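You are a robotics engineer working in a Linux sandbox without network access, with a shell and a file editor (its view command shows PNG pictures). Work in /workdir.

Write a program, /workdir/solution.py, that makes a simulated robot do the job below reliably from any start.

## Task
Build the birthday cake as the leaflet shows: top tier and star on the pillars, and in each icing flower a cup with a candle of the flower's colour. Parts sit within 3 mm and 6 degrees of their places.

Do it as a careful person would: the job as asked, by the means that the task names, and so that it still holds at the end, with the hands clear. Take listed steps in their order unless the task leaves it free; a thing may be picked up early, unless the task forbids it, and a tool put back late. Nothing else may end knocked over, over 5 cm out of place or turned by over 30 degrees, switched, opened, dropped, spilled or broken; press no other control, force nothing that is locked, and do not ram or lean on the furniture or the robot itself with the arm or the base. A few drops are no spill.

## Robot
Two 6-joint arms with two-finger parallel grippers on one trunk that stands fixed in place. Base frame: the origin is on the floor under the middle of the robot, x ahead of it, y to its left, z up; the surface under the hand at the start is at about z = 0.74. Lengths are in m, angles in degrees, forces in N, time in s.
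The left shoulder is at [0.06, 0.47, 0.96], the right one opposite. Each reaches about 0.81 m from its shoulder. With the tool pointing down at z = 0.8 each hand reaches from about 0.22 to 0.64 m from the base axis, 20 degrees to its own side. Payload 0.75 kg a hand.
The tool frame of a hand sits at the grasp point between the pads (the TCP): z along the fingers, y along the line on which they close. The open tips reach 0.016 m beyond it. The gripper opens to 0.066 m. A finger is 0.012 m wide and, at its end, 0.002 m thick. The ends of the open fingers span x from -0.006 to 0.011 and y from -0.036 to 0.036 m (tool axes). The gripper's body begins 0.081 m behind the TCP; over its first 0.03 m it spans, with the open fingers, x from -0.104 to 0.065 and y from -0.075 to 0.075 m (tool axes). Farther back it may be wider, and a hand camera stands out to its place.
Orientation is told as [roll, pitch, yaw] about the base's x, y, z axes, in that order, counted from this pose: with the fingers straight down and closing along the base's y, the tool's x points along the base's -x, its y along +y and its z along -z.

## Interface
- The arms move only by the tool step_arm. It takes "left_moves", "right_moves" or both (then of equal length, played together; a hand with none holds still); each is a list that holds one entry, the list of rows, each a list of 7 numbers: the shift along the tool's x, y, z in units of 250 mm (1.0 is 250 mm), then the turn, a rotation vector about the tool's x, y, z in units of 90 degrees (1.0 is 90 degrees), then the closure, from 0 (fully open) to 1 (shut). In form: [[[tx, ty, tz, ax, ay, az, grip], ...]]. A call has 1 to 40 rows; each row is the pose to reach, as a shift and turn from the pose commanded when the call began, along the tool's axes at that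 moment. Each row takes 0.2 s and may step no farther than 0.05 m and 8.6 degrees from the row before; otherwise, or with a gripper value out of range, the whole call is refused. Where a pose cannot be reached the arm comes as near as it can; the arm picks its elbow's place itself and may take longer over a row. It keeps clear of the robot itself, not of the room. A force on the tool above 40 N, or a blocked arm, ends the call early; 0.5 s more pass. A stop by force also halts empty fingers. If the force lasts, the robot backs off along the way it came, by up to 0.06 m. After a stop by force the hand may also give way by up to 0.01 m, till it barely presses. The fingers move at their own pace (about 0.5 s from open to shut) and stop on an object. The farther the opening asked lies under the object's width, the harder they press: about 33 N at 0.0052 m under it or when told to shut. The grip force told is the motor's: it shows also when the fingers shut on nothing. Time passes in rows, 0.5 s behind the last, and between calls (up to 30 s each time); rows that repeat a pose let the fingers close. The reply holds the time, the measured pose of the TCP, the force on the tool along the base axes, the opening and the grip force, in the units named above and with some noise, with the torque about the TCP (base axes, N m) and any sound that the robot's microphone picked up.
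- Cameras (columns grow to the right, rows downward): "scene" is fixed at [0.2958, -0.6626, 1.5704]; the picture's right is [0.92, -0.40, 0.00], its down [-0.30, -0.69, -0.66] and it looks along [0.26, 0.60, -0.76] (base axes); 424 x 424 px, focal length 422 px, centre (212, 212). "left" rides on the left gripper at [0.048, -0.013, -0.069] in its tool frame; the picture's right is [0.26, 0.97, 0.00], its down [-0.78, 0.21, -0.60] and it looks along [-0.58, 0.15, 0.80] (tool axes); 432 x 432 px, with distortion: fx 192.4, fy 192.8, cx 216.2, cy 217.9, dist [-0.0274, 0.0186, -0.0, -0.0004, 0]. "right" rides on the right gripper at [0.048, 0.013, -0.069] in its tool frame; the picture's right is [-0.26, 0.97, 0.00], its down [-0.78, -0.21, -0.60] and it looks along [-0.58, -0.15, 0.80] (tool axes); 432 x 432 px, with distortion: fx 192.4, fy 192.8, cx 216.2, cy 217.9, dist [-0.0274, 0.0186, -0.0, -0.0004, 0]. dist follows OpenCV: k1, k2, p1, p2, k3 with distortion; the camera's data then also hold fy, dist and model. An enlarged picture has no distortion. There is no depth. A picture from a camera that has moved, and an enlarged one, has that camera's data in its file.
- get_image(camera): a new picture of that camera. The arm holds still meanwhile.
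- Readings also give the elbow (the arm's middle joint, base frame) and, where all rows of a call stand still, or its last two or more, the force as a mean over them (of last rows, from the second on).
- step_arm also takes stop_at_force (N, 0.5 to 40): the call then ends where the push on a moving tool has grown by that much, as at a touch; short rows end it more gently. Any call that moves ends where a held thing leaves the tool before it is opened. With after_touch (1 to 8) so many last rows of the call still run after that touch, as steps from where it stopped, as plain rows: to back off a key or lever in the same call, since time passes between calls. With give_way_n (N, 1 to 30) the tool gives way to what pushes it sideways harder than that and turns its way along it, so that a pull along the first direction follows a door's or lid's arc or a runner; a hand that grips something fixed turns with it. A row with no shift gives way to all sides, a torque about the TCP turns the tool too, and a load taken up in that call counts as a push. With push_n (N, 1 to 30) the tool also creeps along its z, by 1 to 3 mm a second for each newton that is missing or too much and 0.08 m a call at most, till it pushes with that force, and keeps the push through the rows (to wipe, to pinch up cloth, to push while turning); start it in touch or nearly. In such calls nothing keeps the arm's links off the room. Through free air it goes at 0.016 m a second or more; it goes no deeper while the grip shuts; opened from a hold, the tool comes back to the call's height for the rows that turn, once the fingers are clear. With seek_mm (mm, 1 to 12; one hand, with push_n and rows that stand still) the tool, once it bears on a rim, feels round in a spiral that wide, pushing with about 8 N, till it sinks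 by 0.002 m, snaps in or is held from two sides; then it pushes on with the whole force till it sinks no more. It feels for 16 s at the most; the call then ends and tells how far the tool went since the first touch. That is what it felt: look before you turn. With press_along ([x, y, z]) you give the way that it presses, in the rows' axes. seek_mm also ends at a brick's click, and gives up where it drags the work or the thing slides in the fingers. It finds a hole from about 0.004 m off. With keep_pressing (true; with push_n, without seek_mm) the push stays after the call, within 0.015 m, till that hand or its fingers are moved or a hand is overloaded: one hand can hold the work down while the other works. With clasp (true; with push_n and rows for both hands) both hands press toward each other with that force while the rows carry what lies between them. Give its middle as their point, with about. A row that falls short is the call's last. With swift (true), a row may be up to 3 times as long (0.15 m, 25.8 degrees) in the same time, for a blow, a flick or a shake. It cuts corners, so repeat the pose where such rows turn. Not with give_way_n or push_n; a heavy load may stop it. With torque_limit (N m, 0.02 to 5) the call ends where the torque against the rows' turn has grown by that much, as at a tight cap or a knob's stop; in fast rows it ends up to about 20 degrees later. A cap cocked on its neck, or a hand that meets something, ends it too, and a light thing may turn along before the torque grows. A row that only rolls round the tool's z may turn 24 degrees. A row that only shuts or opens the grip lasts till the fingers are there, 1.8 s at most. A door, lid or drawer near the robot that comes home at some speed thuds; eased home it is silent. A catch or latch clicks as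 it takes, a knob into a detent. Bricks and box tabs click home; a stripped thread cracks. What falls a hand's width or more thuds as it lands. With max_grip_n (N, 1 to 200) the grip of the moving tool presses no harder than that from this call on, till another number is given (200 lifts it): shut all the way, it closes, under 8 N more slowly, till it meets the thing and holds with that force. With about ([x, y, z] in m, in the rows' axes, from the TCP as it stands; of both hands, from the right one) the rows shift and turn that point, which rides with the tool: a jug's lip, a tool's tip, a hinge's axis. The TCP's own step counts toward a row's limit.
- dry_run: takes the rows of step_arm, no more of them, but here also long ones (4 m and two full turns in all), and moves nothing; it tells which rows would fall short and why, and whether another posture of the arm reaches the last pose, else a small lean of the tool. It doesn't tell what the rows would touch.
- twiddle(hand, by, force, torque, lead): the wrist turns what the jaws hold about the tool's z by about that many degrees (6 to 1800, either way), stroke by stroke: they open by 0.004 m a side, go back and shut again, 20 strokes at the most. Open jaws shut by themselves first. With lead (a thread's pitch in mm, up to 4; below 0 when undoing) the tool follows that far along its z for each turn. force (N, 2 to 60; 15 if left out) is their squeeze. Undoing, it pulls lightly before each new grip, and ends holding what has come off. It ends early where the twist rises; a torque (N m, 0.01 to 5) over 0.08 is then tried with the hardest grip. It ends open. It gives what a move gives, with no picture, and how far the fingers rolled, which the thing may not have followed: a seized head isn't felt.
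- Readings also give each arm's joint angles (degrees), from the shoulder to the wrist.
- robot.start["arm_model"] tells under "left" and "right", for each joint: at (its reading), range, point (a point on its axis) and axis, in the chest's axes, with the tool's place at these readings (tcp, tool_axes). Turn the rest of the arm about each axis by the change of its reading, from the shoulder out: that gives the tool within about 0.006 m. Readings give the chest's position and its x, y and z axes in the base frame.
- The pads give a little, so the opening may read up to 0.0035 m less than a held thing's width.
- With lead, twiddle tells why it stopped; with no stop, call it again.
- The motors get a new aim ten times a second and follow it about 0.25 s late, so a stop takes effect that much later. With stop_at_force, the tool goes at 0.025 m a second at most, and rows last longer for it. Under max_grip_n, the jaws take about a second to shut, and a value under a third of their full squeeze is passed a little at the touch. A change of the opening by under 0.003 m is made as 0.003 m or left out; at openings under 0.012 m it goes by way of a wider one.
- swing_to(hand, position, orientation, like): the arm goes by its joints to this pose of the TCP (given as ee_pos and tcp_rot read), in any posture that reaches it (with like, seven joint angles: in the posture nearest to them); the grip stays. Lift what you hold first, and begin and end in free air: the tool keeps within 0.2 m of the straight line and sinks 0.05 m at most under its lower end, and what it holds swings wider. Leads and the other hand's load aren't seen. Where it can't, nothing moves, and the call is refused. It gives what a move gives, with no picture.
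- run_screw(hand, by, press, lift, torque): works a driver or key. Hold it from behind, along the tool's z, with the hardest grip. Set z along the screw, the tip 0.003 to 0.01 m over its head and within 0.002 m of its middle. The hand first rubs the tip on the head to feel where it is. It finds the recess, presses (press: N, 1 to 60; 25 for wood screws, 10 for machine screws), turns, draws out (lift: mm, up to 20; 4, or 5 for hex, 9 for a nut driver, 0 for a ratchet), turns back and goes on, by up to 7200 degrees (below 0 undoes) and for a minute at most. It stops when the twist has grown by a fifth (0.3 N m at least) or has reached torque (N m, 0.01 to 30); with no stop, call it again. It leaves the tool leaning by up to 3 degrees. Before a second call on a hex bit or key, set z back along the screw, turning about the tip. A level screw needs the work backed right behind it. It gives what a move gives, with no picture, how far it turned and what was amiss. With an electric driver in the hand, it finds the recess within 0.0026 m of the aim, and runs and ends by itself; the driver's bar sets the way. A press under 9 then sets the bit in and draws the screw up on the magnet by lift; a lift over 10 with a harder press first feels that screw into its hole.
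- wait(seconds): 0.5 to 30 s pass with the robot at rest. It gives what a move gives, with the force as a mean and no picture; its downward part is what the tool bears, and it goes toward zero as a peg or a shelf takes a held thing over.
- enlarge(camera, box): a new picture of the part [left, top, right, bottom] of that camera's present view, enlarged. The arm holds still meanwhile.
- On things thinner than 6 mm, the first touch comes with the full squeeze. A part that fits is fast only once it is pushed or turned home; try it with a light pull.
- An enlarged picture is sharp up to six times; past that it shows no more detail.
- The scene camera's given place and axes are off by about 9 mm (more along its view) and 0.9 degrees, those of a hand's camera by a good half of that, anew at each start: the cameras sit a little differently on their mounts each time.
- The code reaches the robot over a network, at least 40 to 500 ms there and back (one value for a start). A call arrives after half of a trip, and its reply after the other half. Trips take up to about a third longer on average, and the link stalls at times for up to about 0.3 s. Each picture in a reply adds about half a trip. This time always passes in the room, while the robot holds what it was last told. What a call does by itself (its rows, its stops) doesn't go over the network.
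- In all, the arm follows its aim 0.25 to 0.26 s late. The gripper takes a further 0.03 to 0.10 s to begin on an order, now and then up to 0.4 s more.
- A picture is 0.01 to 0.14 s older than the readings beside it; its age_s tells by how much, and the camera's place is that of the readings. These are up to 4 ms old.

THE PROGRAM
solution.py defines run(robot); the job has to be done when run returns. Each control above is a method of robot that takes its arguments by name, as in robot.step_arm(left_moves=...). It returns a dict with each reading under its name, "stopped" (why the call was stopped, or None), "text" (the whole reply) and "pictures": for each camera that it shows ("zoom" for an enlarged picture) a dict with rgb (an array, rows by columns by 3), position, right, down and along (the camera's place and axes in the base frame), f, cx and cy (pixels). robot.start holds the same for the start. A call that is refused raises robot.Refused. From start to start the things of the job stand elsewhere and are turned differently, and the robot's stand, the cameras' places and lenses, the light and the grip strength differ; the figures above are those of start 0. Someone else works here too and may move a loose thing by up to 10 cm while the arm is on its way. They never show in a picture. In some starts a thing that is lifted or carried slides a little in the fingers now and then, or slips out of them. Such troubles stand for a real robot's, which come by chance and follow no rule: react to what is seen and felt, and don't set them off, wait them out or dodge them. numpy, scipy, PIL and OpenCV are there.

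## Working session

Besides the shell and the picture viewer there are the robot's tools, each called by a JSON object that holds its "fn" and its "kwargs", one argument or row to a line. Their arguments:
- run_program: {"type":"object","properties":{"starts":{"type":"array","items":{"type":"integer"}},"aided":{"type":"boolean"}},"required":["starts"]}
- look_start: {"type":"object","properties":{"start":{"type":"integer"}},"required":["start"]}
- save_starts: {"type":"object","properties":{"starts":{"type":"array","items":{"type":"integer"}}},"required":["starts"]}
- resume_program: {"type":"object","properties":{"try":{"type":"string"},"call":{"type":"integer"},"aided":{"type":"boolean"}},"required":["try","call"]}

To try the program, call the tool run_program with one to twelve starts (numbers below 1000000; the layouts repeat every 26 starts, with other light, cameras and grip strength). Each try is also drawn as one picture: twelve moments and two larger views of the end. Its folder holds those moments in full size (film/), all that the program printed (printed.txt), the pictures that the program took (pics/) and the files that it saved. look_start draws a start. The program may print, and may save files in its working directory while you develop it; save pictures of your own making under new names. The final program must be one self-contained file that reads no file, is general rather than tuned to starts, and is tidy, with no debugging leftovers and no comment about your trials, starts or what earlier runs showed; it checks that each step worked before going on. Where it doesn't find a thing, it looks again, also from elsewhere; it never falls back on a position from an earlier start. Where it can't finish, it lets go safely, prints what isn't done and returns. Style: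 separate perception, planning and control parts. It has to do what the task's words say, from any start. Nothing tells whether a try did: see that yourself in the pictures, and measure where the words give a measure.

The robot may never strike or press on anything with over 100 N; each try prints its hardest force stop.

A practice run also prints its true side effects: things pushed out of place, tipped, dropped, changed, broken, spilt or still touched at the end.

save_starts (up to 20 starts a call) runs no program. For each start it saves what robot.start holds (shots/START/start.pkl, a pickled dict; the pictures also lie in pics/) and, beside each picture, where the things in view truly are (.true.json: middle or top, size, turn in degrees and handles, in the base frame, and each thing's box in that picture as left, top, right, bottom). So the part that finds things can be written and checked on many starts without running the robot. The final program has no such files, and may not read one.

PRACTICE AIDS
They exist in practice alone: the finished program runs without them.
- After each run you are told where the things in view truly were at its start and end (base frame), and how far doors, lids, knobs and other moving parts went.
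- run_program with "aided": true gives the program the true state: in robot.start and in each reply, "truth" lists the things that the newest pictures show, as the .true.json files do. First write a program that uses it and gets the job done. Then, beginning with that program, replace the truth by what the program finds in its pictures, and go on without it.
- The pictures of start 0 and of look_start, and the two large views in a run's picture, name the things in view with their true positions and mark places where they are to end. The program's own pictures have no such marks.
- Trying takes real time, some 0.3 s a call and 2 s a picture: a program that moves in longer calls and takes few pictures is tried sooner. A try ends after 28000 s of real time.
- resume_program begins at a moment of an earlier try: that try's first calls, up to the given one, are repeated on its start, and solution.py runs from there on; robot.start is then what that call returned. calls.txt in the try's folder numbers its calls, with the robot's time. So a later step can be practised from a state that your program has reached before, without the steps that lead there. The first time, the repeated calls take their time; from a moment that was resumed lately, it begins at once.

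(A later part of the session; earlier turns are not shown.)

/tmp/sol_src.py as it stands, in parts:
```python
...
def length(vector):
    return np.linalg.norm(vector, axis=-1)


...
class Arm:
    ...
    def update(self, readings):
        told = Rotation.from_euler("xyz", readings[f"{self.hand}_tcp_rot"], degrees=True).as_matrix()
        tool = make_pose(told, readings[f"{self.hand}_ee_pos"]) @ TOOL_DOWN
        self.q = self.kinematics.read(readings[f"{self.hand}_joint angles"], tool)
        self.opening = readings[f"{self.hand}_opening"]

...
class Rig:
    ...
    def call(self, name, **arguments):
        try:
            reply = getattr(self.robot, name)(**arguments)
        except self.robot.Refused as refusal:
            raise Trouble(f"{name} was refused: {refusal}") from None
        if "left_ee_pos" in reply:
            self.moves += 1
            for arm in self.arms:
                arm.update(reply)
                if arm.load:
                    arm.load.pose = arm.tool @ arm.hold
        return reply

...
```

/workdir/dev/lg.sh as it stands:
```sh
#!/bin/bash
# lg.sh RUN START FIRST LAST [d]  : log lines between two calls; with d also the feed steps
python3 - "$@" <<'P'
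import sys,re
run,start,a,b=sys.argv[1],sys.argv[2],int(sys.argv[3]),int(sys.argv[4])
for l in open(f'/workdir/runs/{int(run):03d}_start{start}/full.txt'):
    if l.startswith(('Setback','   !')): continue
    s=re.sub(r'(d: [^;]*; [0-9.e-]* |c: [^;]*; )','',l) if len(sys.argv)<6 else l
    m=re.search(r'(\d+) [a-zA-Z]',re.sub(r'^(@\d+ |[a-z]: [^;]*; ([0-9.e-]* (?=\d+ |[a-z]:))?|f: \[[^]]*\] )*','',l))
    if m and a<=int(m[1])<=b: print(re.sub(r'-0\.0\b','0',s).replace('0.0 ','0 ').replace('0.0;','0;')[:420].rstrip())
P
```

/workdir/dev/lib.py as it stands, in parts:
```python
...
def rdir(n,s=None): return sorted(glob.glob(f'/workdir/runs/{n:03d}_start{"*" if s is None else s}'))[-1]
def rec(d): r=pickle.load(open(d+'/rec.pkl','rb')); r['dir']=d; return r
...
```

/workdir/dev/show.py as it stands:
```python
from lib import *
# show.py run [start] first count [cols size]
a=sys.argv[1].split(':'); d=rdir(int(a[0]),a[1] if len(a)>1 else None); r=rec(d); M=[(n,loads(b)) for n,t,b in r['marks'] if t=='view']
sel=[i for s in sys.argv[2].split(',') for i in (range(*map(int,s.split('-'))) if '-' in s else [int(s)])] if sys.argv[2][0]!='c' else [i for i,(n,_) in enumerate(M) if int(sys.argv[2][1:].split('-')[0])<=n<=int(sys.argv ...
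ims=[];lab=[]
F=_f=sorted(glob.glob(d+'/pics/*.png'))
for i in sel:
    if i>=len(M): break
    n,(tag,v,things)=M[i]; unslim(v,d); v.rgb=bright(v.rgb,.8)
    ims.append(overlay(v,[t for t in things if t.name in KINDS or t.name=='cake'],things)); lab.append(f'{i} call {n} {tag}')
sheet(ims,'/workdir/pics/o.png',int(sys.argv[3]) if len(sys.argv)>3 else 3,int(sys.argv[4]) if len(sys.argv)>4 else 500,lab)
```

```bash
cd /workdir/dev; ./lg.sh 33 50 575 760 d | cut -c1-600; grep -a '^   !' ../runs/033_start50/full.txt | cut -c1-250
```

```text
d: -0.9 0.4 9.4; 0 d: -0.8 0.2 4.1; 0 d: 0.4 -0.7 2.7; 0.20 d: 1.9 -1.1 1.7; 0.90 d: 0.8 -0.3 0.2; 0.68 584 laid 0.8 -0.3 0.2 / 0.1 0.2 -0.3;
587 confirm [0.20/127] 0.6 0.5 -0.2 / 0.1 0.1 1.8;
587 SETBACK a cup is no longer where it was
f: [0.16/316]    ! 600 step_arm None ["left joints allow a turn about the tool's z of: [50.0, -290.0]", 'heard: thud']
@606 606 TRANSFER left cup 393.2 261.3 767.0; cup 483.4 3.3 822.2; 1.02 0
610 confirm [0.95/146] 0.1 0.2 -1.6 / 0 -0.2 0.2;
d: -0.4 0.5 13.2; 0 d: -0.9 0.9 5.1; 0 d: -0.9 0.8 2.9; 0 d: 0.6 -0.2 0.6; 0 617 gripped cup 1.2 -1.0 0.6 / 0.1 0.7 0.1; 0.0138
626 measure [0.79/249] 0 0 0 / 0 -0.1 0; [0.91/195] 0.3 0.1 -0.1 / 0 0 0;
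626 slid 1.0 1.8 -0.1 / -0.6 -1.1 0; doubt 0.09874
630 measure [0.80/253] 0 0 0 / 0 0 0; [0.95/197] -0.1 -0.1 -0.2 / 0 0 0;
630 slid 0.1 -0.7 0.1 / -0.1 0.2 0; doubt 0.09074
634 measure [0.80/236] 0 -0.1 0 / -0.1 0 0; [0.91/186] 0.1 0 0.2 / 0 0 0;
634 slid 0.4 0.5 0.1 / 0 0.4 0.1; doubt 0.08918
634 aligned -1.2 0.5 -1.9 / 0.3 1.0 0.3;
c: -1.5 0.6 7.1; c: -0.2 0.8 5.2; c: 0.2 0.5 3.3; c: 0.4 0.4 3.4; c: 0.9 0 2.5; c: 0.4 0.4 1.8; d: -0.4 0 12.6; 0 d: -0.4 0.3 10.1; 0.76 d: -0.5 0.3 5.0; 0 d: -0.3 0.2 0.8; 0 d: -0.4 -0.1 -0.5; 0 644 in -1.45 -0.2 -0.1 -1.5 / 0.2 1.0 0.3;
648 measure [0.89/272] -0.2 -0.3 -0.5 / 0 -0.3 1.0; [0.93/165] -0.1 -0.1 0.1 / 0 0 0;
648 sits -0.1 -0.2 -0.6; 0.33 0
@648 648 PUSH right -38.3 32.1 0;
d: 0.2 0.2 5.1; 0 d: 0.3 0 1.9; 0 d: 0.2 0.1 -0.3; 0 d: 41.5 -31.6 2.6; 0 d: 37.3 -28.9 4.1; 3.51 d: 34.6 -26.7 5.6; 9.02 d: 31.3 -23.2 7.2; 12.79 d: 24.4 -16.9 7.9; 10.64 d: 16.7 -10.4 7.5; 7.62 d: 9.7 -4.3 7.6; 5.25 d: 8.9 -4.0 7.3; 9.27 d: 3.8 1.0 7.5; 4.70 d: 3.6 1.1 7.7; 6.43 d: 3.8 1.2 7.7; 8.59 d: 3.8 1.2 7.7; 10.53 d: 3.6 1.3 7.3; 12.30 d: 2.6 1.6 6.4; 12.95 d: 2.0 1.4 5.0; 13.44 681 cake 0.47 [0.32/214] 4.7
683 cake 0.51 [0.49/246] 5.2 -11.0 -0.2 / -0.1 0 -6.7;
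684 cake 0.51 [0.51/246] 4.9 -10.4 -0.5 / -0.1 0 -6.8;
@684 684 TRANSFER left cup 328.3 370 747.6; HAND 415.2 47.3 1014.7; 1.77 2
688 confirm [0.68/158] 0.3 0.2 0.6 / -0.1 1.2 3.9;
d: 0.3 -0.5 11.8; 0 d: -0.2 -0.6 5.6; 0 d: -0.6 -0.3 2.3; 0 d: 0.5 -0.1 0.1; 0 695 gripped cup 0.8 -0.4 0.2 / 0 0 0.2; 0.0133
704 offered [0.84/209] -0.9 -1.3 0.2 / -4.8 -1.3 1.6; 0 0 0;
704 meet 0.6 0.9 12.0 / -4.9 -1.8 1.5; 1.54
708 offered [0.89/209] 0.5 -0.3 -0.4 / 0.2 0.3 -0.2; -0.4 0.1 -0.2;
708 meet 0.7 -0.2 2.4 / 0 -0.1 0; 1.21
d: 3.7 -8.4 1.9; 0 d: 1.6 -4.4 1.2; 0 d: 1.9 -1.1 0; 0 d: 0.1 0 -2.3; 0 716 gripped cup -0.5 0.2 -2.2 / -0.9 1.0 0.3; 0.0124
@719 719 TRANSFER right cup 414.4 45.7 1018.5; cup 477.0 -45.1 821.7; 1.03 0
725 measure [0.92/206] 0 -0.1 0 / -0.2 -0.1 0.2; [0.33/76] -0.9 0.3 -0.1 / 0 0 0;
725 SETBACK the cake is no longer where it was
729 cake 0.41 [0.39/206] -2.4 1.3 0.2 / 0 0 4.3;
731 cake 0.45 [0.48/223] 0 2.4 0.1 / 0 0 -0.2;
733 cake 0.46 [0.49/234] 0.6 7.2 0.2 / 0 0 -0.2;
735 cake 0.47 [0.44/233] -1.1 6.8 0.4 / 0 0 0.3;
735 SETBACK the cake was not found
@735 735 TRANSFER right cup 373.7 -418.0 1115.2; cup 476.2 -44.7 821.5; 1.28 0
742 measure [0.77/251] 0 0 0 / 0.1 -0.1 0.2; [0.28/59] 1.3 -0.2 -0.1 / 0 0 -0.6;
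742 SETBACK the cake is no longer where it was
748 cake 0.44 [0.29/232] -5.2 5.1 0.6 / 0 0 0.5;
750 cake 0.49 [0.46/229] 0.5 3.8 0.4 / 0 0 0.7;
752 cake 0.46 [0.49/224] -1.8 3.1 0.2 / 0 0 0.5;
754 cake 0.44 [0.40/211] -2.3 7.6 0.5 / 0 0 -0.1;
754 SETBACK the cake was not found
@754 754 TRANSFER right cup 375.6 -418.7 1116.0; cup 477.3 -45.5 821.4; 1.89 0
760 measure [0.78/237] 0 0 0.1 / 0 -0.1 0.1; [0.34/61] -0.2 0.8 -0.3 / 0 0 -0.7;
760 SETBACK the cake is no longer where it was
   ! 866 step_arm stopped in row 7 (right hand): the held thing left the tool; the commanded pose is now the measured one ["right joints allow a turn about the tool's z of: [180.0, -170.0]", 'stopped in row 7 (right hand): the held thing left the too
```

```bash
cd /workdir; cat src/g_moves.py
```

```text
# ======================================================================================
# Planning: how a part is taken and put, and how the cake is brought within reach
# ======================================================================================

def awkwardness(q):
    """A cost for postures in which the arm is hard to control."""
    return (np.maximum(0, 50 - q[..., 2] / DEG) ** 2 / 400 + np.maximum(0, 35 - q[..., 4] / DEG) ** 2 / 300
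            + np.maximum(0, np.abs(q[..., 3]) / DEG - 80) / 60
            + np.maximum(0, np.abs(q[..., 5]) / DEG - 155) / 20)


class Stations:
    """Short paths of tool poses along which an arm might work, with their costs.

    Each pose of a path has its own obstacles. A cost is a lower bound until the room along
    its path is checked; slack is taken off the safety margins.
    """

    def __init__(self, arm, paths, scenes, opening, slack=0.0):
        self.arm, self.paths, self.scenes, self.opening, self.slack = arm, paths, scenes, opening, slack
        self.q = np.full(paths.shape[:-2] + (6,), np.nan)
        downward = paths[..., 0, 2, 2] < 0.1
        self.q[downward] = arm.kinematics.joints(paths[downward])
        cost = awkwardness(self.q).mean(-1) + length(np.diff(self.q, axis=-2)).sum(-1)
        self.cost, self.checked = np.where(np.isnan(cost), np.inf, cost), np.zeros(cost.shape, bool)

    @classmethod
    def from_above(cls, arm, tools, obstacles, opening, rise, slack=0.0):
        paths = shift(np.outer([0, rise / 2, rise], Z)) @ tools[..., None, :, :]
        return cls(arm, paths, [obstacles] * 3, opening, slack)

    @classmethod
    def from_behind(cls, arm, tools, obstacles, opening, slack=0.0):
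        return cls(arm, tools[..., None, :, :] @ np.array([np.eye(4), STAND_OFF]), [obstacles] * 2, opening, slack)

    def check(self, merit, count=40):
        """Checks the room at the unchecked stations of least finite merit."""
        merit = np.where(self.checked, np.inf, merit).ravel()
        which = np.argsort(merit)[:min(count, np.isfinite(merit).sum())]
        self.checked.flat[which] = True
        q, least = self.q.reshape(self.cost.size, -1, 6)[which], np.full(len(which), 5 * MM)
        for level, stride in [(0, 11), (0, 1)] + [(level, 3) for level in range(1, q.shape[1])]:
            left = least >= -self.slack
            if left.any():
                spare = room(self.arm, q[left, level], self.scenes[level], self.opening, 5 * MM, stride)
                least[left] = np.minimum(least[left], spare)
        self.cost.flat[which] += np.where(least < -self.slack, np.inf, (1 - least / (5 * MM)) ** 2)

    def best(self, limit=np.inf, extra=0.0):
        """Index of the cheapest station with room, or None if it costs more than a limit."""
        while (merit := self.cost + extra).min() < limit:
            index = np.unravel_index(merit.argmin(), merit.shape)
            if self.checked[index]:
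                return index
            self.check(np.where(merit < limit, merit, np.inf))
        return None

    def assortment(self, limit):
        """The indices of the cheapest station with room in every third row, as far as it is under a limit."""
        rows = np.arange(0, len(self.cost), 3)
        wanted = np.isin(np.arange(len(self.cost)), rows)[:, None] & (self.cost < limit)
        self.check(np.where(wanted, self.cost, np.inf), wanted.sum())
        return [(row, self.cost[row].argmin()) for row in rows if self.cost[row].min() < limit]


def cheapest(first, second, limit, symmetry=0):
    """The pair of stations in one row that costs least, under a limit: its cost and indices, or None.

    With a symmetry, only columns that lie an equal part of a whole turn apart go together.
    """
    def mates(costs):
        if not symmetry:
            return costs.min(1, keepdims=True)
        return np.tile(costs.reshape(len(costs), symmetry, -1).min(1), symmetry)

    while (total := first.cost + mates(second.cost)).min() < limit:
        one = np.unravel_index(total.argmin(), total.shape)
        alone = np.full(total.shape, np.inf)
        alone[one] = 0
        other = np.unravel_index((second.cost + mates(alone)).argmin(), second.cost.shape)
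        if first.checked[one] and second.checked[other]:
            return total[one], one, other
        for own, partner in ((first, second), (second, first)):
            merit = own.cost + mates(partner.cost)
            if not own.checked.flat[merit.argmin()]:
                own.check(np.where(merit < limit, merit, np.inf))
    return None


class Transfer:
    """How an arm takes a part (a grip, and the tool in the part's frame) and where it goes.

    It goes to a place on the cake, or is passed on at the goal by a sequel of the other arm,
    which may have places to put it in. With neither, it is laid at the goal to be taken anew.
    """

    def __init__(self, arm, part, grip, grasp, goal=None, place=None, cost=0.0):
        self.arm, self.part, self.grip, self.grasp = arm, part, grip, grasp
        self.goal, self.place, self.cost = goal, place, cost
        self.sequel, self.places_ahead = None, []


class Push:
    """One straight push on the cake's foil with shut fingers: the tool at the touch, and the way."""

    def __init__(self, arm, tool, way):
        self.arm, self.tool, self.way = arm, tool, way


def steepest(poses, grasps):
    """For each row of grasps and each pose of a part, the tool pose that is most upright."""
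    columns = np.einsum("pi,rsi->rps", poses[:, 2, :3], grasps[..., :3, 2]).argmin(-1)
    return poses @ np.take_along_axis(grasps, columns[..., None, None], 1)


def on_its_rest(part):
    """A part's pose, lifted onto the surface under it where it was measured a little too low."""
    sunk = np.array([TABLE_Z, BOARD_TOP, CAKE_TOP]) - apply(part.pose, part.shape.corners)[:, 2].min()
    return shift(Z * sunk[sunk < 3 * MM].max(initial=0.0)) @ part.pose


def laying_poses(world, part):
    """Poses in which a part may be laid on a free spot of a board, or of the table between the arms."""
    kind = part.kind
    x, y = combinations([-0.05, 0.0, 0.05], [-0.09, -0.045, 0.0, 0.045, 0.09])
    spots = [apply(board.pose, np.c_[x, y, 0 * x]) for board in world.named("board")]
    x, y = combinations(np.arange(0.26, 0.43, 0.04), np.arange(-0.12, 0.13, 0.04))
    on_table = np.c_[x, y, 0 * x + TABLE_Z]
    spots.append(on_table[clearance(world.named("board", "cake", "leaflet"), on_table, 0.1) > kind.shape.radius + 0.015])
    spots, others = np.vstack(spots), [thing for thing in world.loose if thing is not part]
    spots = spots[clearance(others, spots + 0.01 * Z, 0.1) > kind.shape.radius + 0.015]
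    lying = shift(-apply(kind.stances[0], kind.shape.centre) * [1, 1, 0]) @ kind.stances[0]
    yaws = [-15, 0, 15, 165, 180, 195] if kind.rolls else range(0, 360, 20)    # not towards the table's edge
    return (shift(spots)[:, None] @ turn(Z, np.radians(yaws)) @ lying).reshape(-1, 4, 4)


GRAZE = shift(2 * MM * Z)                 # the fingertips may graze the surface that a part rests on
STAND_OFF = shift(-0.035 * Z)             # in a hand-over, a hand comes and goes along its fingers
FINGERTIP = np.array([PAD_X, 0, 16 * MM])
PUSH_GAP, PUSH_RISE = 0.01, 0.03          # the fingers come down and go up this far from the foil
WITHIN_REACH = np.array([0.41, -0.02])    # where the cake's flowers are easiest for the two arms


class Planner:
    """Chooses the next move for the world as it stands, under a limit of cost.

    Slack is taken off the safety margins; to reach a cornered part, a leeway is too.
    """

    def __init__(self, arms, world, limit, slack=0.0, leeway=0.0):
        self.arms, self.world, self.limit, self.slack, self.leeway = arms, world, limit, slack, leeway
        self.taking, self.putting = functools.cache(self.taking), functools.cache(self.putting)

    def next_move(self, places):
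        """A transfer or a push that helps to fill one of the places, or None."""
        parts = sorted(self.world.parts_for(places[0]), key=lambda part: -self.nearness(part))
        return (self.direct(places, parts) or first_answer(self.handover(places, part) for part in parts)
                or self.roundabout(places, parts) or self.push(WITHIN_REACH, 0.06) or self.clear_cake())

    def wary(self, stations):
        """The stations, made dearer where they are like poses at which something has failed."""
        for failed in self.world.failures:
            near = length(stations.paths[..., :3, 3] - failed[:3, 3]) < 12 * MM
            near[near] = (stations.paths[near][:, :3, :3] * failed[:3, :3]).sum((1, 2)) > 1 + 2 * np.cos(20 * DEG)
            stations.cost += 0.6 * near.any(-1)
        return stations

    # ---- Transfers

    def taking(self, arm, part, grip):
        stations = Stations.from_above(arm, GRAZE @ on_its_rest(part) @ grip.grasps, self.world.around([part]),
                                       grip.opening, part.kind.rise, self.slack + self.leeway)
        stations.cost += grip.cost
        return self.wary(stations)

    def putting(self, arm, place, grip):
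        return Stations.from_above(arm, self.world.cake.pose @ place.local @ grip.grasps, self.world.around(),
                                   grip.opening, place.kind.rise, self.slack - 1.5 * MM)

    def nearness(self, part):
        """A bonus for a part that lies in the way of the cake."""
        here = self.world.cake.pose[:2, 3]
        return 0.8 * (length(part.centre[:2] - np.linspace(here, WITHIN_REACH, 5)).min() < FOIL_RADIUS + 0.06)

    @staticmethod
    def remoteness(arm, goal, place):
        """A bonus for the far pillars, to which the near ones would bar the way."""
        return 25 * (place.name == "pillar") * length(goal[:3, 3] - arm.kinematics.shoulder)

    def direct(self, places, parts):
        """The best transfer of one of the parts to one of the places, or None."""
        best, bound = None, np.inf
        for arm, part, place in itertools.product(self.arms, parts, places):
            goal = self.world.cake.pose @ place.local
            bias = -self.nearness(part) - self.remoteness(arm, goal, place)
            for grip in part.kind.grips:
                taking = self.taking(arm, part, grip)
                limit = min(self.limit, bound - bias)
                found = taking.cost.min() < limit and cheapest(
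                    taking, self.putting(arm, place, grip), limit, part.kind.symmetry)
                if found:
                    cost, one, other = found
                    turned = goal @ turn(Z, grip.sides[other[1]] - grip.sides[one[1]])
                    best, bound = Transfer(arm, part, grip, grip.grasps[one], turned, place, cost), cost + bias
        return best

    def holds(self, arm, part):
        """The ways in which an arm holds a part, or can take it just to pass it on."""
        if arm.load is part:
            yield Transfer(arm, part, arm.grip, inverse(arm.hold))
        for grip in part.kind.other_grips if part in self.world.loose else ():
            taking = self.taking(arm, part, grip)
            for index in taking.assortment(self.limit):
                yield Transfer(arm, part, grip, grip.grasps[index], cost=taking.cost[index])

    def receptions(self, arm, kind, places):
        """For each grip, rows of its grasps by which an arm could put a part in, if any, and their costs."""
        for grip in kind.grips:
            costs = np.where(np.arange(len(grip.grasps)) % 3 | len(places), np.inf, grip.cost)
            for putting in (self.putting(arm, place, grip) for place in places):
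                for index in putting.assortment(self.limit):
                    costs[index[0]] = min(costs[index[0]], putting.cost[index] + grip.cost)
            if np.isfinite(costs).any():
                yield grip, grip.grasps[np.isfinite(costs)], costs[np.isfinite(costs), None]

    def handover(self, places, part):
        """A good way to pass a part through the air to an arm that can put it in one of the places, or None.

        Without places, any grasp of the other arm will do.
        """
        offers = []
        for giver, taker in itertools.permutations(self.arms):
            for grip, grasps, costs in self.receptions(taker, part.kind, places):
                for offer in self.holds(giver, part):
                    fingers = hand_things(offer.grasp, offer.grip.opening)
                    spare = hand_room(grasps[:, ::3], fingers, grip.opening, 6 * MM, 3)
                    total = costs + np.where(spare > 2 * MM, (1 - spare / (6 * MM)) ** 2, np.inf)
                    best = np.unravel_index(total.argmin(), total.shape)
                    offer.cost += total[best]
                    offer.sequel, offer.places_ahead = Transfer(taker, part, grip, grasps[:, ::3][best]), places
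                    offers.append(offer)
        offers = sorted((offer for offer in offers if offer.cost < self.limit), key=lambda offer: offer.cost)
        return first_answer(self.meeting(offer) for offer in offers[:12])

    def meeting(self, giving):
        """The transfer with a goal in the air at which both arms are at ease and have room, or None."""
        taking, obstacles = giving.sequel, self.world.around([giving.part])
        x, y, z, heading, tilt, spin = combinations(
            (0.34, 0.42, 0.5), (-0.06, 0.0, 0.06), (0.96, 1.03), np.arange(-150, 151, 25) * DEG,
            np.arange(25, 86, 15) * DEG, np.arange(0, 360, 20) * DEG)
        poses = shift(np.c_[x, y, z]) @ tool_attitude(heading, tilt, spin) @ inverse(giving.grasp)
        give, take = (Stations.from_behind(own.arm, poses[:, None] @ own.grasp, obstacles, own.grip.opening, -4 * MM)
                      for own in (giving, taking))
        for stations in (give, take):
            self.wary(stations).cost += (1 + stations.paths[..., 0, 2, 2]) ** 2 / 2
        for _ in range(8):
            if not (found := cheapest(give, take, self.limit)):
                return None
            index = found[1]
            giver = arm_things(giving.arm, give.q[index][0], giving.grip.width)
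            if room(taking.arm, take.q[index], giver, taking.grip.opening).min() > 1.5 * MM:
                giving.goal = poses[index[0]]
                return giving
            give.cost[index] = np.inf
        return None

    def receiving(self, giving):
        """The best way for an arm to take a part from the other hand, with little turning, or None."""
        giver, taker, part, offers = giving.arm, giving.sequel.arm, giving.part, []
        obstacles = (self.world.around() + arm_things(giver, giver.q, giver.opening)
                     + hand_things(giver.tool, giver.grip.opening))
        for grip, grasps, costs in self.receptions(taker, part.kind, giving.places_ahead):
            stations = Stations.from_behind(taker, part.pose @ grasps, obstacles, grip.opening, self.slack)
            stations.cost += costs + 5 * np.nan_to_num(travel_time(stations.q[..., -1, :], taker.q))
            if index := stations.best(self.limit + 1):
                offers.append(Transfer(taker, part, grip, grasps[index], cost=stations.cost[index]))
        return min(offers, key=lambda offer: offer.cost, default=None)

    def roundabout(self, places, parts):
        """A way to lay one of the parts where an arm can take it and put it in, or None."""
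        arms = sorted(self.arms, key=lambda arm: length(arm.kinematics.shoulder - parts[0].centre))
        return first_answer(self.relay(part, arm, grip, row) for arm in arms if not parts[0].kind.rolls
                            for grip, row in self.wishes(arm, places) for part in parts)

    def wishes(self, arm, places):
        """Grips, each with a row of its grasps, by which an arm could put in a part that it finds laid down."""
        kind = places[0].kind
        for place, grip in itertools.product(places, kind.grips[::-1]):
            lean = lean_of(TOOL_DOWN @ steepest(kind.stances[0][None], grip.grasps))
            extra = np.where(lean < 47 * DEG, 0.5 * lean, np.inf)
            if index := self.putting(arm, place, grip).best(self.limit / 2, extra):
                yield grip, index[0]

    def relay(self, part, taker=None, wanted=None, row=None):
        """The best way to lay a part elsewhere: for an arm to take it by a wanted grip, if one is given."""
        kind, obstacles, best, limit = part.kind, self.world.around([part]), None, self.limit + 1.5
        grips = [(arm, grip) for arm in self.arms for grip in kind.grips + kind.other_grips
                 if self.taking(arm, part, grip).best(self.limit)]
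        if not grips:
            return None
        poses = laying_poses(self.world, part)
        if taker:
            tools = steepest(poses, wanted.grasps[[row]])[0]
            afterwards = Stations.from_above(taker, GRAZE @ tools, obstacles, wanted.opening, kind.rise, self.slack)
            givers = np.min([length(poses[:, :3, 3] - arm.kinematics.shoulder) for arm, _ in grips], axis=0)
            afterwards.check(afterwards.cost + np.maximum(0, givers - 0.6) * 10, 200)
            costs = np.where(afterwards.checked, afterwards.cost, np.inf)
        else:
            costs = np.where(poses[:, 2, 3] > BOARD_TOP - 2 * MM, 0.0, np.inf)
        poses, costs = poses[costs < self.limit / 2], costs[costs < self.limit / 2]
        for arm, grip in grips if len(poses) else ():
            tools = steepest(poses, grip.grasps)
            laying = Stations.from_above(arm, GRAZE @ GRAZE @ tools, obstacles, grip.opening, kind.rise)
            laying.cost += costs
            if found := cheapest(self.taking(arm, part, grip), laying, limit):
                limit, one, other = found
                goal = tools[other] @ inverse(grip.grasps[one])
                best = Transfer(arm, part, grip, grip.grasps[one], goal, None, limit)
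        return best

    def onward(self, arm, places, planned=None):
        """The best way on for a held part: to one of the places, with little turning of the hand."""
        part, offers = arm.load, []
        for place in places:
            seat, symmetry = self.world.seat(place), part.kind.symmetry
            turns = SIDES[::len(SIDES) // symmetry] if symmetry else SIDES
            first = 0 if symmetry else yaw_of(part.pose if planned is None else planned) - yaw_of(seat)
            goals = seat @ turn(Z, first + turns)
            stations = Stations.from_above(arm, goals @ inverse(arm.hold), self.world.around(),
                                           arm.grip.opening, part.kind.rise, self.slack)
            away = np.nan_to_num(travel_time(stations.q[:, -1], arm.q))
            if index := self.wary(stations).best(self.limit, 4 * np.minimum(away, 0.1) + 0.3 * away):
                offers.append(Transfer(arm, part, arm.grip, None, goals[index], place, stations.cost[index]))
        return min(offers, key=lambda offer: offer.cost - self.remoteness(arm, offer.goal, offer.place), default=None)

    def setting_down(self, arm):
        """The best way to lay a held part down anywhere: as it rests, or else with the hand upright."""
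        part, poses = arm.load, laying_poses(self.world, arm.load)
        grasps = turn(Z, SIDES[::18] if part.name == "star" else SIDES) @ inverse(arm.hold)
        upright = shift(poses[:, :3, 3]) @ tool_attitude(yaw_of(poses), 0.0)
        fingers = apply(np.array(finger_poses(np.eye(4), arm.grip.opening)), FINGER.corners)
        carried = np.vstack([apply(arm.hold, part.shape.corners), *fingers])
        surfaces = apply(poses, part.shape.corners)[..., 2].min(1)
        for tools in (steepest(poses, grasps[None])[0], upright):
            tools = shift(np.outer(surfaces - apply(tools, carried)[..., 2].min(1), Z)) @ tools
            stations = Stations.from_above(arm, GRAZE @ tools, self.world.around(),
                                           arm.grip.opening, part.kind.rise, self.slack)
            if index := self.wary(stations).best(self.limit):
                return Transfer(arm, part, arm.grip, None, tools[index] @ arm.hold, None, stations.cost[index])
        return None

    def clear_cake(self):
        """A transfer that takes a part out of the cake's way, or None."""
        return first_answer(self.relay(part) for part in self.world.loose
                     if self.nearness(part) and part.centre[2] < BOARD_TOP and not part.was_laid)

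    # ---- Pushes

    def push(self, target, longest):
        """The push that brings the cake nearest to a point, or None."""
        here, others = self.world.cake.pose[:3, 3] * [1, 1, 0], self.world.fixtures + self.world.loose
        distances = np.arange(0, longest + MM, 0.01)
        ways = apply(turn(Z, np.arange(0, 360, 10) * DEG), np.outer(distances, X))
        rims = (here + ways)[:, :, None] + circle(FOIL_RADIUS, (TABLE_Z + 6 * MM) * Z)
        spare = clearance(others, rims).min(2)
        if not self.slack:    # leave room for the fingers to push it away from a board again
            spare = np.minimum(spare, clearance(self.world.named("board"), rims, 0.06).min(2) - 0.03)
        free = np.minimum.accumulate(spare >= np.minimum(spare[:, :1] - 0.5 * MM, 4 * MM + 0.1 * distances), 1)
        gains = free * (length(target[:2] - here[:2]) - length(target[:2] - (here + ways)[..., :2]))
        for heading in np.argsort(-gains.max(1))[:(gains.max(1) > 4 * MM).sum()]:
            way = ways[heading, gains[heading].argmax()]
            offers = [(stations.cost[index], Push(stations.arm, stations.paths[index][0], way))
                      for stations in (self.pushing(arm, way) for arm in self.arms if not arm.load)
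                      if (index := stations.best(self.limit))]
            if offers:
                return min(offers, key=lambda offer: offer[0])[1]
        return None

    def pushing(self, arm, way):
        """Stations at which the shut fingertips push the cake's foil along a way."""
        cake, ahead = self.world.cake.pose, unit(way)
        veer, tilt, spin = combinations(
            np.arange(-75, 76, 15) * DEG, np.arange(25, 61, 5) * DEG, np.arange(4) * 90 * DEG)
        touch = cake[:3, 3] * [1, 1, 0] - ahead * (FOIL_RADIUS + 2 * MM) + (TABLE_Z + 6 * MM) * Z
        tools = shift(touch) @ tool_attitude(bearing(way) + veer, tilt, spin) @ shift(-FINGERTIP)
        back, up, none = -PUSH_GAP * ahead, PUSH_RISE * Z, np.zeros(3)
        offsets, scenes = [], []
        for moved, aside in ((none, none), (way / 2, none), (way, none), (none, back), (none, back + up), (way, back + up)):
            offsets.append(moved + aside)
            scenes.append([Thing("icing", ICING, thing.pose) if thing.name == "cake" and not aside.any() else thing
                           for thing in self.world.around(cake=shift(moved) @ cake)])
        stations = Stations(arm, shift(np.array(offsets)) @ tools[:, None], scenes, 1 * MM)
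        stations.cost = np.nan_to_num(awkwardness(stations.q).max(-1), nan=np.inf, posinf=np.inf) + 0.2 * veer ** 2
        return self.wary(stations)


def easiest(arms, world, question):
    """The first answer to a question from planners that put up with more and more."""
    for patience in ((2.2,), (3.5, 1.5 * MM), (7.0, 3.5 * MM), (11.0, 3.5 * MM, 3 * MM)):
        if answer := question(Planner(arms, world, *patience)):
            return answer
    raise Trouble("no move was found that has room")
```

```bash
cd /workdir/dev; cat > t56.py <<'P'
from lib import *
# t56.py run start first last hand name
run,start,a,b,h,name=sys.argv[1:7]
r=rec(rdir(int(run),start))
for i in range(int(a),int(b)+1):
    l=r['log'][i-1]; p=l.get('reply',{})
    if 'left_ee_pos' in p:
        C=[(np.round(t['centre'],4).tolist(),t['tilt'],t['yaw']) for t in p.get('truth',[]) or [] if name in t['name']]
        C=sorted(C,key=lambda c:length(np.subtract(c[0],p[h+'_ee_pos'])))[:1]
        M=l['args'].get(h+'_moves',[[[0]*7]])[0]
        print(i,l['name'][:4],len(M),p[h+'_ee_pos'],p[h+'_tcp_rot'],np.delete(p[h+'_joint angles'],2).tolist(),p[h+'_opening'],p[h+'_force'],*C,(p['stopped'] or '')[:60])
    else: print(i,l['name'],l['args'].get('camera'))
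P
python3 t56.py 33 50 654 684 right iced; python3 show.py 33:50 c648-684 3 500
```

```text
654 step 1 [0.5369, -0.1285, 0.7879] [2.1, 23.5, -68.9] [27.9, 56.6, 53.8, 25.2, 66.5, 87.6] 0.0 [-22.9, -11.9, 4.4] ([0.445, -0.046, 0.781], 0, -66.0) 
655 step 1 [0.5405, -0.1288, 0.7808] [2.2, 23.5, -69.1] [27.8, 58.0, 52.4, 25.3, 66.5, 87.6] 0.0 [-24.7, -13.6, 3.6] ([0.445, -0.046, 0.781], 0, -66.0) 
656 step 2 [0.5369, -0.1314, 0.77] [1.7, 22.9, -68.9] [27.9, 58.4, 53.7, 25.0, 65.4, 87.1] 0.0 [6.4, 3.1, 5.4] ([0.445, -0.046, 0.781], 0, -66.0) 
657 step 2 [0.5393, -0.1289, 0.7629] [1.4, 22.9, -68.9] [27.9, 60.3, 51.2, 24.8, 66.2, 87.4] 0.0 [-25.8, -14.4, 4.9] ([0.445, -0.046, 0.781], 0, -66.0) 
658 step 1 [0.5394, -0.1292, 0.7597] [1.2, 22.9, -69.0] [27.9, 60.9, 50.7, 24.8, 66.3, 87.4] 0.0 [-25.8, -13.0, 4.8] ([0.445, -0.046, 0.781], 0, -66.0) 
659 step 1 [0.5394, -0.1291, 0.7574] [1.1, 22.9, -69.0] [27.9, 61.2, 50.5, 24.8, 66.3, 87.4] 0.0 [-24.5, -13.4, 4.7] ([0.445, -0.046, 0.781], 0, -66.0) 
660 step 3 [0.5349, -0.122, 0.7602] [0.2, 22.7, -69.4] [28.8, 61.3, 49.6, 24.5, 67.4, 89.0] 0.0 [-12.6, -5.8, -1.5] ([0.445, -0.046, 0.781], 0, -66.0) 
661 step 3 [0.5306, -0.1192, 0.7617] [-0.3, 22.4, -69.8] [29.3, 60.9, 50.0, 24.2, 67.6, 90.0] 0.0 [27.4, 12.4, -7.6] ([0.445, -0.046, 0.781], 0, -66.0) 
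662 step 2 [0.5278, -0.117, 0.7633] [-0.2, 22.2, -70.1] [29.7, 60.1, 51.3, 24.0, 66.7, 90.5] 0.0 [28.7, 11.6, -4.1] ([0.445, -0.046, 0.781], 0, -66.0) 
663 step 2 [0.5243, -0.1135, 0.765] [0.2, 22.0, -70.2] [30.3, 59.2, 52.7, 23.9, 65.6, 90.9] 0.0 [29.7, 9.9, -3.6] ([0.444, -0.045, 0.78], 1, -66.0) 
664 step 2 [0.5171, -0.1075, 0.7657] [0.6, 22.3, -70.3] [31.1, 58.0, 55.2, 24.5, 63.7, 91.1] 0.0 [30.0, 11.2, -3.0] ([0.443, -0.044, 0.781], 0, -66.0) 
665 step 2 [0.5094, -0.1011, 0.7652] [0.7, 22.3, -70.0] [32.1, 57.2, 56.9, 24.6, 62.5, 91.4] 0.0 [28.2, 9.8, -0.9] ([0.436, -0.037, 0.781], 0, -67.0) 
666 step 2 [0.5022, -0.0951, 0.7652] [0.9, 22.4, -69.9] [33.0, 56.4, 58.5, 24.8, 61.3, 91.7] 0.0 [26.2, 9.9, -0.1] ([0.43, -0.031, 0.781], 0, -67.0) 
667 step 1 [0.5012, -0.0949, 0.765] [1.2, 22.4, -70.3] [33.1, 56.0, 59.4, 25.0, 60.4, 91.9] 0.0 [26.7, 6.5, 0.9] ([0.429, -0.03, 0.781], 0, -68.0) 
668 step 1 [0.4961, -0.0899, 0.7651] [1.3, 22.4, -69.9] [33.8, 55.6, 60.2, 25.1, 59.7, 92.0] 0.0 [25.0, 7.5, 2.1] ([0.425, -0.025, 0.781], 0, -68.0) 
669 step 1 [0.4957, -0.09, 0.7654] [1.7, 22.6, -70.3] [33.8, 55.1, 61.3, 25.4, 58.6, 92.1] 0.0 [28.3, 7.0, 3.2] ([0.424, -0.025, 0.781], 0, -68.0) 
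670 step 2 [0.4958, -0.09, 0.7654] [2.1, 22.7, -70.5] [33.8, 54.8, 62.0, 25.6, 57.9, 92.0] 0.0 [24.8, 3.9, 9.7] ([0.424, -0.025, 0.781], 0, -68.0) 
671 step 1 [0.4956, -0.0901, 0.7654] [2.6, 22.9, -70.6] [33.8, 54.3, 62.9, 25.9, 56.8, 91.7] 0.0 [25.6, 3.7, 9.7] ([0.424, -0.025, 0.781], 0, -68.0) 
672 step 1 [0.4953, -0.0902, 0.765] [3.1, 23.0, -70.6] [33.9, 54.0, 63.7, 26.2, 56.0, 91.4] 0.0 [24.3, 2.7, 11.5] ([0.424, -0.025, 0.781], 0, -68.0) 
673 step 1 [0.4942, -0.0899, 0.7641] [3.6, 23.1, -70.2] [33.9, 53.7, 64.5, 26.4, 55.2, 90.8] 0.0 [20.4, 0.7, 13.7] ([0.424, -0.024, 0.78], 0, -68.0) 
674 step 1 [0.4935, -0.0902, 0.7628] [4.0, 23.0, -69.9] [34.0, 53.5, 65.3, 26.5, 54.3, 90.3] 0.0 [22.2, 1.9, 14.6] ([0.424, -0.024, 0.78], 0, -68.0) 
675 step 4 [0.4965, -0.0903, 0.7628] [3.7, 23.3, -69.4] [33.7, 54.4, 63.6, 26.7, 55.7, 89.7] 0.0 [-22.3, -11.9, 10.2] ([0.424, -0.024, 0.78], 0, -68.0) 
676 step 5 [0.4947, -0.0929, 0.7802] [2.4, 22.8, -69.8] [33.6, 52.7, 63.0, 25.4, 58.9, 91.6] 0.0 [1.5, -0.6, -8.2] ([0.424, -0.024, 0.78], 0, -68.0) 
677 step 2 [0.4983, -0.0947, 0.7833] [2.9, 22.8, -69.8] [33.3, 52.4, 62.9, 25.3, 58.8, 91.5] 0.066 [2.0, -0.5, -7.2] ([0.414, -0.024, 0.78], 0, -73.0) 
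678 step 2 [0.5107, -0.1113, 0.7752] [2.0, 22.6, -70.2] [31.1, 54.2, 61.0, 25.1, 60.6, 89.9] 0.066 [-22.0, -13.0, 3.4] ([0.414, -0.024, 0.78], 0, -73.0) 
679 step 5 [0.4386, -0.0809, 0.9343] [9.3, 18.5, -49.2] [39.0, 33.3, 67.7, 19.8, 70.9, 84.5] 0.066 [17.9, 14.7, 0.1] ([0.413, -0.023, 0.78], 0, -73.0) 
680 step 3 [0.4264, -0.0695, 0.9309] [15.0, 12.0, -32.5] [42.0, 31.7, 70.7, 16.7, 66.9, 70.9] 0.066 [20.3, 15.9, 0.0] ([0.413, -0.023, 0.78], 0, -73.0) 
681 enlarge right
682 step 2 [0.4293, -0.091, 1.0103] [15.6, 12.1, -33.0] [39.8, 26.5, 64.2, 16.2, 78.0, 72.6] 0.066 [-2.1, -0.8, -8.1] ([0.413, -0.023, 0.78], 0, -73.0) 
683 enlarge right
684 enlarge right
```

View /workdir/pics/o.png

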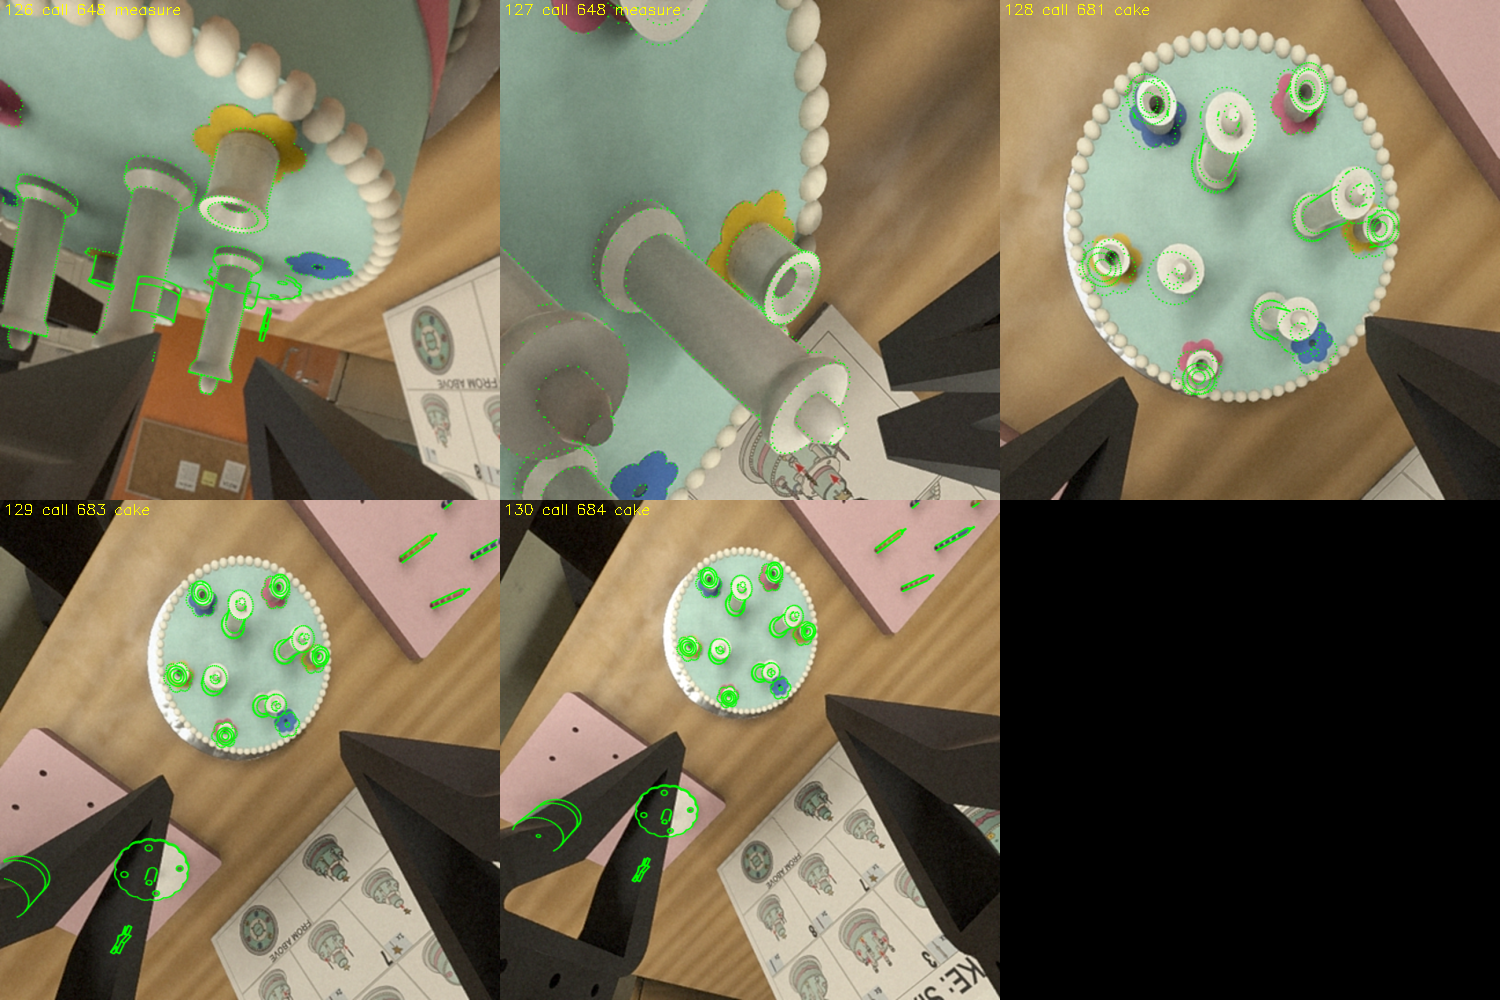

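```bash
cd /workdir; cat src/f_planning.py
```

```text
# ======================================================================================
# Planning: room for the arm, ways through the air, viewpoints and grasps
# ======================================================================================

def hand_things(tool, opening):
    return [Thing("palm", PALM, tool)] + [Thing("finger", FINGER, pose) for pose in finger_poses(tool, opening)]


def arm_things(arm, q=None, opening=None):
    """An arm as things that are in the way of others: as it is, or empty at a posture and opening."""
    load = [arm.load] if arm.load and q is None else []
    q, opening = (arm.q, arm.opening) if q is None else (q, opening)
    elbow, wrist, _ = arm.kinematics.links(q + arm.kinematics.errors[:6])
    things = hand_things(arm.kinematics.tool(q), opening)
    for start, end in ((arm.kinematics.shoulder, elbow), (elbow, wrist)):
        along = turn(Z, bearing(end - start)) @ turn(Y, np.arccos(unit(end - start)[2]))
        things.append(Thing("link", LINK, shift(start) @ along))
    return things + load


def letting_go(arm, tool):
    """An arm as things, where it opens at a tool pose to let go of what it holds."""
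    return arm_things(arm, arm.postures(tool), arm.grip.opening)


def hand_room(tools, obstacles, opening, limit, stride=1, load=()):
    """Free space round a hand beyond its safety margins, at each of many poses; load: points that it holds."""
    fingers = np.vstack([*(apply(pose, FINGER.corners) for pose in finger_poses(np.eye(4), opening)), *load])
    points = apply(tools, np.vstack([fingers, PALM.corners])[::stride])
    margins = np.r_[np.interp(fingers[:, 2], [-0.04, 0], [3 * MM, 1 * MM]), [7 * MM] * len(PALM.corners)]
    spare = (clearance(obstacles, points, limit + 7 * MM) - margins[::stride]).min(-1)
    slender = [thing for thing in obstacles if thing.name in ("pillar", "star", "candle")]
    if slender:    # these may reach in between the hand's points
        centres = apply(inverse(tools), np.vstack([apply(thing.pose, thing.shape.core[0]) for thing in slender]))
        radii = np.concatenate([thing.shape.core[1] for thing in slender])
        hand = hand_things(np.eye(4), opening)
        for members, margin in ((hand[:1], 7 * MM), (hand[1:], 3 * MM)):
            spare = np.minimum(spare, (clearance(members, centres, limit + 0.015) - radii).min(-1) - margin)
    return np.minimum(spare, limit)


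def room(arm, q, obstacles, opening=None, limit=0.02, stride=1):
    """Free space round the arm beyond its safety margins, at each of many joint readings.

    The hand is taken as it is, or empty at a given opening. A stride over 1 makes it a quick look.
    """
    q = np.atleast_2d(q)
    load = apply(arm.hold, arm.load.shape.edges(X)[0][::3]) if arm.load and opening is None else ()
    spare = hand_room(arm.kinematics.tool(q), obstacles, opening or arm.opening, limit, stride, load)
    told = arm.kinematics.nominal(q)    # the robot keeps clear of itself by its own reckoning
    if ROBOT_BODY in obstacles and told[:, 0, 3].min() < 0.36:
        spare = np.minimum(spare, hand_room(told, [ROBOT_BODY], opening or arm.opening, limit, 2 * stride + 1))
    elbow, wrist, _ = arm.kinematics.links(q + arm.kinematics.errors[:6])
    forearm = elbow[:, None] + (wrist - elbow)[:, None] * np.linspace(0, 1, 7)[:, None]
    return np.minimum(spare, clearance(obstacles, forearm, limit + 0.055).min(1) - 0.055)


def travel_time(q, other):
    """A measure of the way between two postures."""
    return length((q - other) * [0.5, 0.5, 0.35, 0.2, 0.25, 0.15])


class NoWay(Trouble):
    """An arm cannot get where it should."""


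def way_out(arm, q, obstacles):
    """Postures, a short step apart, in which the hand gets ever farther from what is near it."""
    directions = unit(np.stack(combinations((0, -1, 1), (0, -1, 1), (0, 1)), -1)[1:])
    way = [q]
    for step in (0.008, 0.012, 0.016, 0.02, 0.03, 0.03, 0.03):
        onward = arm.kinematics.joints(shift(step * directions) @ arm.kinematics.tool(way[-1]))
        choices = np.vstack([way[-1], onward[np.isfinite(onward[:, 0])]])
        best = room(arm, choices, obstacles, limit=0.05).argmax()
        if best == 0:
            break
        way.append(choices[best])
    return way


def detours(arm, ends, obstacles):
    """Postures by which a way between two others may lead round obstacles."""
    kinematics, ways = arm.kinematics, [way_out(arm, q, obstacles) for q in ends]
    postures = [arm.home] + ways[0][1:] + ways[1][1:]
    for q, (up, back) in itertools.product((ways[0][-1], ways[1][-1], np.mean(ends, axis=0)),
                                           ((0.04, 0), (0.08, 0.02), (0.14, 0.06), (0.1, 0.14))):
        retreat = up * Z - back * apply(turn(Z, q[0]), X)
        postures.append(kinematics.joints(shift(retreat) @ kinematics.tool(q)))
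    postures += [np.r_[arm.home[:3], q[3:]] for q in ends] + [np.r_[q[0], arm.home[1:]] for q in ends]
    return [q for q in postures if np.isfinite(q).all()]


def route(arm, goal, obstacles, margin=0.015):
    """Postures through which the arm gets to a goal, moving evenly by its joints.

    Near an end that has less room than the margin, the way needs only to gain room steadily.
    """
    kinematics, ends = arm.kinematics, np.array([arm.q, goal])
    if room(arm, goal, obstacles) < -6 * MM:
        raise NoWay(f"no room for the {arm.hand} arm")
    pinching = [thing for thing in obstacles if room(arm, arm.q, [thing]) < -3 * MM]
    groups = [[thing for thing in obstacles if thing not in pinching]] + [[thing] for thing in pinching]
    spare_at_ends = [room(arm, ends, group) for group in groups]

    def is_free(a, b):
        q = np.linspace(a, b, int(travel_time(a, b) / 0.012) + 2)
        from_ends = length(kinematics.tool(q)[:, None, :3, 3] - kinematics.tool(ends)[:, :3, 3])
        needed = [np.minimum((spare - 2 * MM + 0.15 * from_ends).min(1), margin) for spare in spare_at_ends]
        return (kinematics.allows(q) | (from_ends[:, 0] < 0.15)).all() and all(
            (room(arm, q[first::4], group) >= least[first::4]).all()
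            for first in range(min(4, len(q))) for group, least in zip(groups, needed))

    if is_free(*ends):
        return [goal]
    nodes = [*ends, *detours(arm, ends, obstacles)]
    reached, offers = set(), [(0.0, 0, [])]
    while offers:
        offers.sort(key=lambda offer: -offer[0] - 1.5 * travel_time(nodes[offer[1]], goal))
        cost, node, way = offers.pop()
        if node in reached or (way and not is_free(nodes[way[-1]], nodes[node])):
            continue
        if node == 1:
            return [nodes[n] for n in way[1:]] + [goal]
        reached.add(node)
        offers += [(cost + 0.03 + travel_time(nodes[node], q), n, way + [node])
                   for n, q in enumerate(nodes) if n not in reached]
    raise NoWay(f"no free way for the {arm.hand} arm")


def viewpoints(arm, target, distances, off_axis=8 * DEG):
    """Postures from which the camera has a point in view beyond the fingertips, and its places."""
    kinematics = arm.kinematics
    heading, tilt, spin, distance = combinations(
        np.arange(0, 360, 20) * DEG, np.array([5, 20, 35, 50, 65]) * DEG,
        np.arange(0, 360, 45) * DEG, distances)
    attitude = tool_attitude(heading, tilt, spin)
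    eye = kinematics.eye()[:3, 3]
    sight = Z * np.cos(off_axis) - unit(eye * [1, 1, 0]) * np.sin(off_axis)
    eyes = target - apply(attitude, sight) * distance[:, None]
    q = kinematics.joints(shift(eyes - apply(attitude, eye)) @ attitude)
    good = np.isfinite(q[:, 0]) & (q[:, 2] > 30 * DEG) & (q[:, 4] > 22 * DEG)
    return q[good], eyes[good]


def first_with_room(arm, q, cost, obstacles, margin=0.015):
    """The indices of the postures that have room, the cheapest first."""
    order = np.argsort(cost)[:np.isfinite(cost).sum()]
    for batch in np.array_split(order, len(order) // 16 + 1):
        if len(batch):
            yield from batch[room(arm, q[batch], obstacles) >= margin]


def good_viewpoints(arm, points, distances, steepness, obstacles, scenery, other_eyes=()):
    """Near postures from which points show at a slope, and not as they do from other eyes; the best first."""
    target = points.mean(0)
    q, eyes = viewpoints(arm, target, distances)
    sights = unit(eyes - target)
    rays = points[:, None] + unit(eyes[:, None] - points)[:, :, None] * np.geomspace(0.004, 0.13, 16)[:, None]
    hidden = (clearance(scenery, rays, 0.002).min(2) < 0.001).mean(1)
    cost = travel_time(q, arm.q) + 4 * hidden + 2 * np.maximum(0, np.abs(sights[:, 2] - steepness) - 0.1)
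    cost += 3 * (length(eyes - target) - min(distances))
    for eye in other_eyes:
        cost += 4 * np.maximum(0, np.abs(sights @ unit(eye - target)) - 0.5)
    return (q[index] for index in first_with_room(arm, q, cost, obstacles))


def covering_viewpoints(arm, middle, spread, distances, obstacles, count):
    """Viewpoints that between them show a square of the table steeply and from several sides."""
    points = middle + offset_grid(spread, spread / 5)
    q = np.vstack([viewpoints(arm, target, distances, 22 * DEG)[0]
                   for target in middle + offset_grid(spread / 2, spread / 2)])
    cameras = arm.kinematics.tool(q) @ arm.kinematics.eye()
    eyes, (across, down, depth) = cameras[:, :3, 3], np.moveaxis(apply(inverse(cameras), points), -1, 0)
    sights = eyes[:, None] - points
    worth = unit(sights)[..., 2] ** 3 * np.minimum(max(distances) / length(sights), 1)
    worth *= (np.abs(across) < depth) & (down > -depth) & (down < -0.15 * depth)
    need, fresh, chosen = np.ones(len(points)), np.ones(len(q)), []
    for _ in range(count):
        best = next(first_with_room(arm, q, -fresh * (worth @ need), obstacles), None)
        if best is not None:
            chosen.append(q[best])
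            need *= 1 - 0.6 * worth[best]
            fresh *= 1 - np.exp(-(length(eyes - eyes[best]) / (0.35 * min(distances))) ** 2)
    return short_tour(arm.q, chosen)


def short_tour(start, postures):
    tour, postures = [start], list(postures)
    while postures:
        tour.append(postures.pop(int(np.argmin(travel_time(np.array(postures), tour[-1])))))
    return tour[1:]


def varied_viewpoints(arm, target, obstacles, count):
    """Viewpoints in postures that differ as much as possible."""
    q, eyes = viewpoints(arm, target, (0.19, 0.26), 16 * DEG)
    steep = unit(eyes - target)[:, 2] > 0.6
    chosen = [arm.q]
    for _ in range(count):
        apart = length((q[:, None] - np.array(chosen)) * [2, 2, 1.5, 1, 1.5, 0.5]).min(1)
        best = next(first_with_room(arm, q, np.where(steep, -apart, np.inf), obstacles), None)
        if best is not None:
            chosen.append(q[best])
    return short_tour(arm.q, chosen[1:])
```

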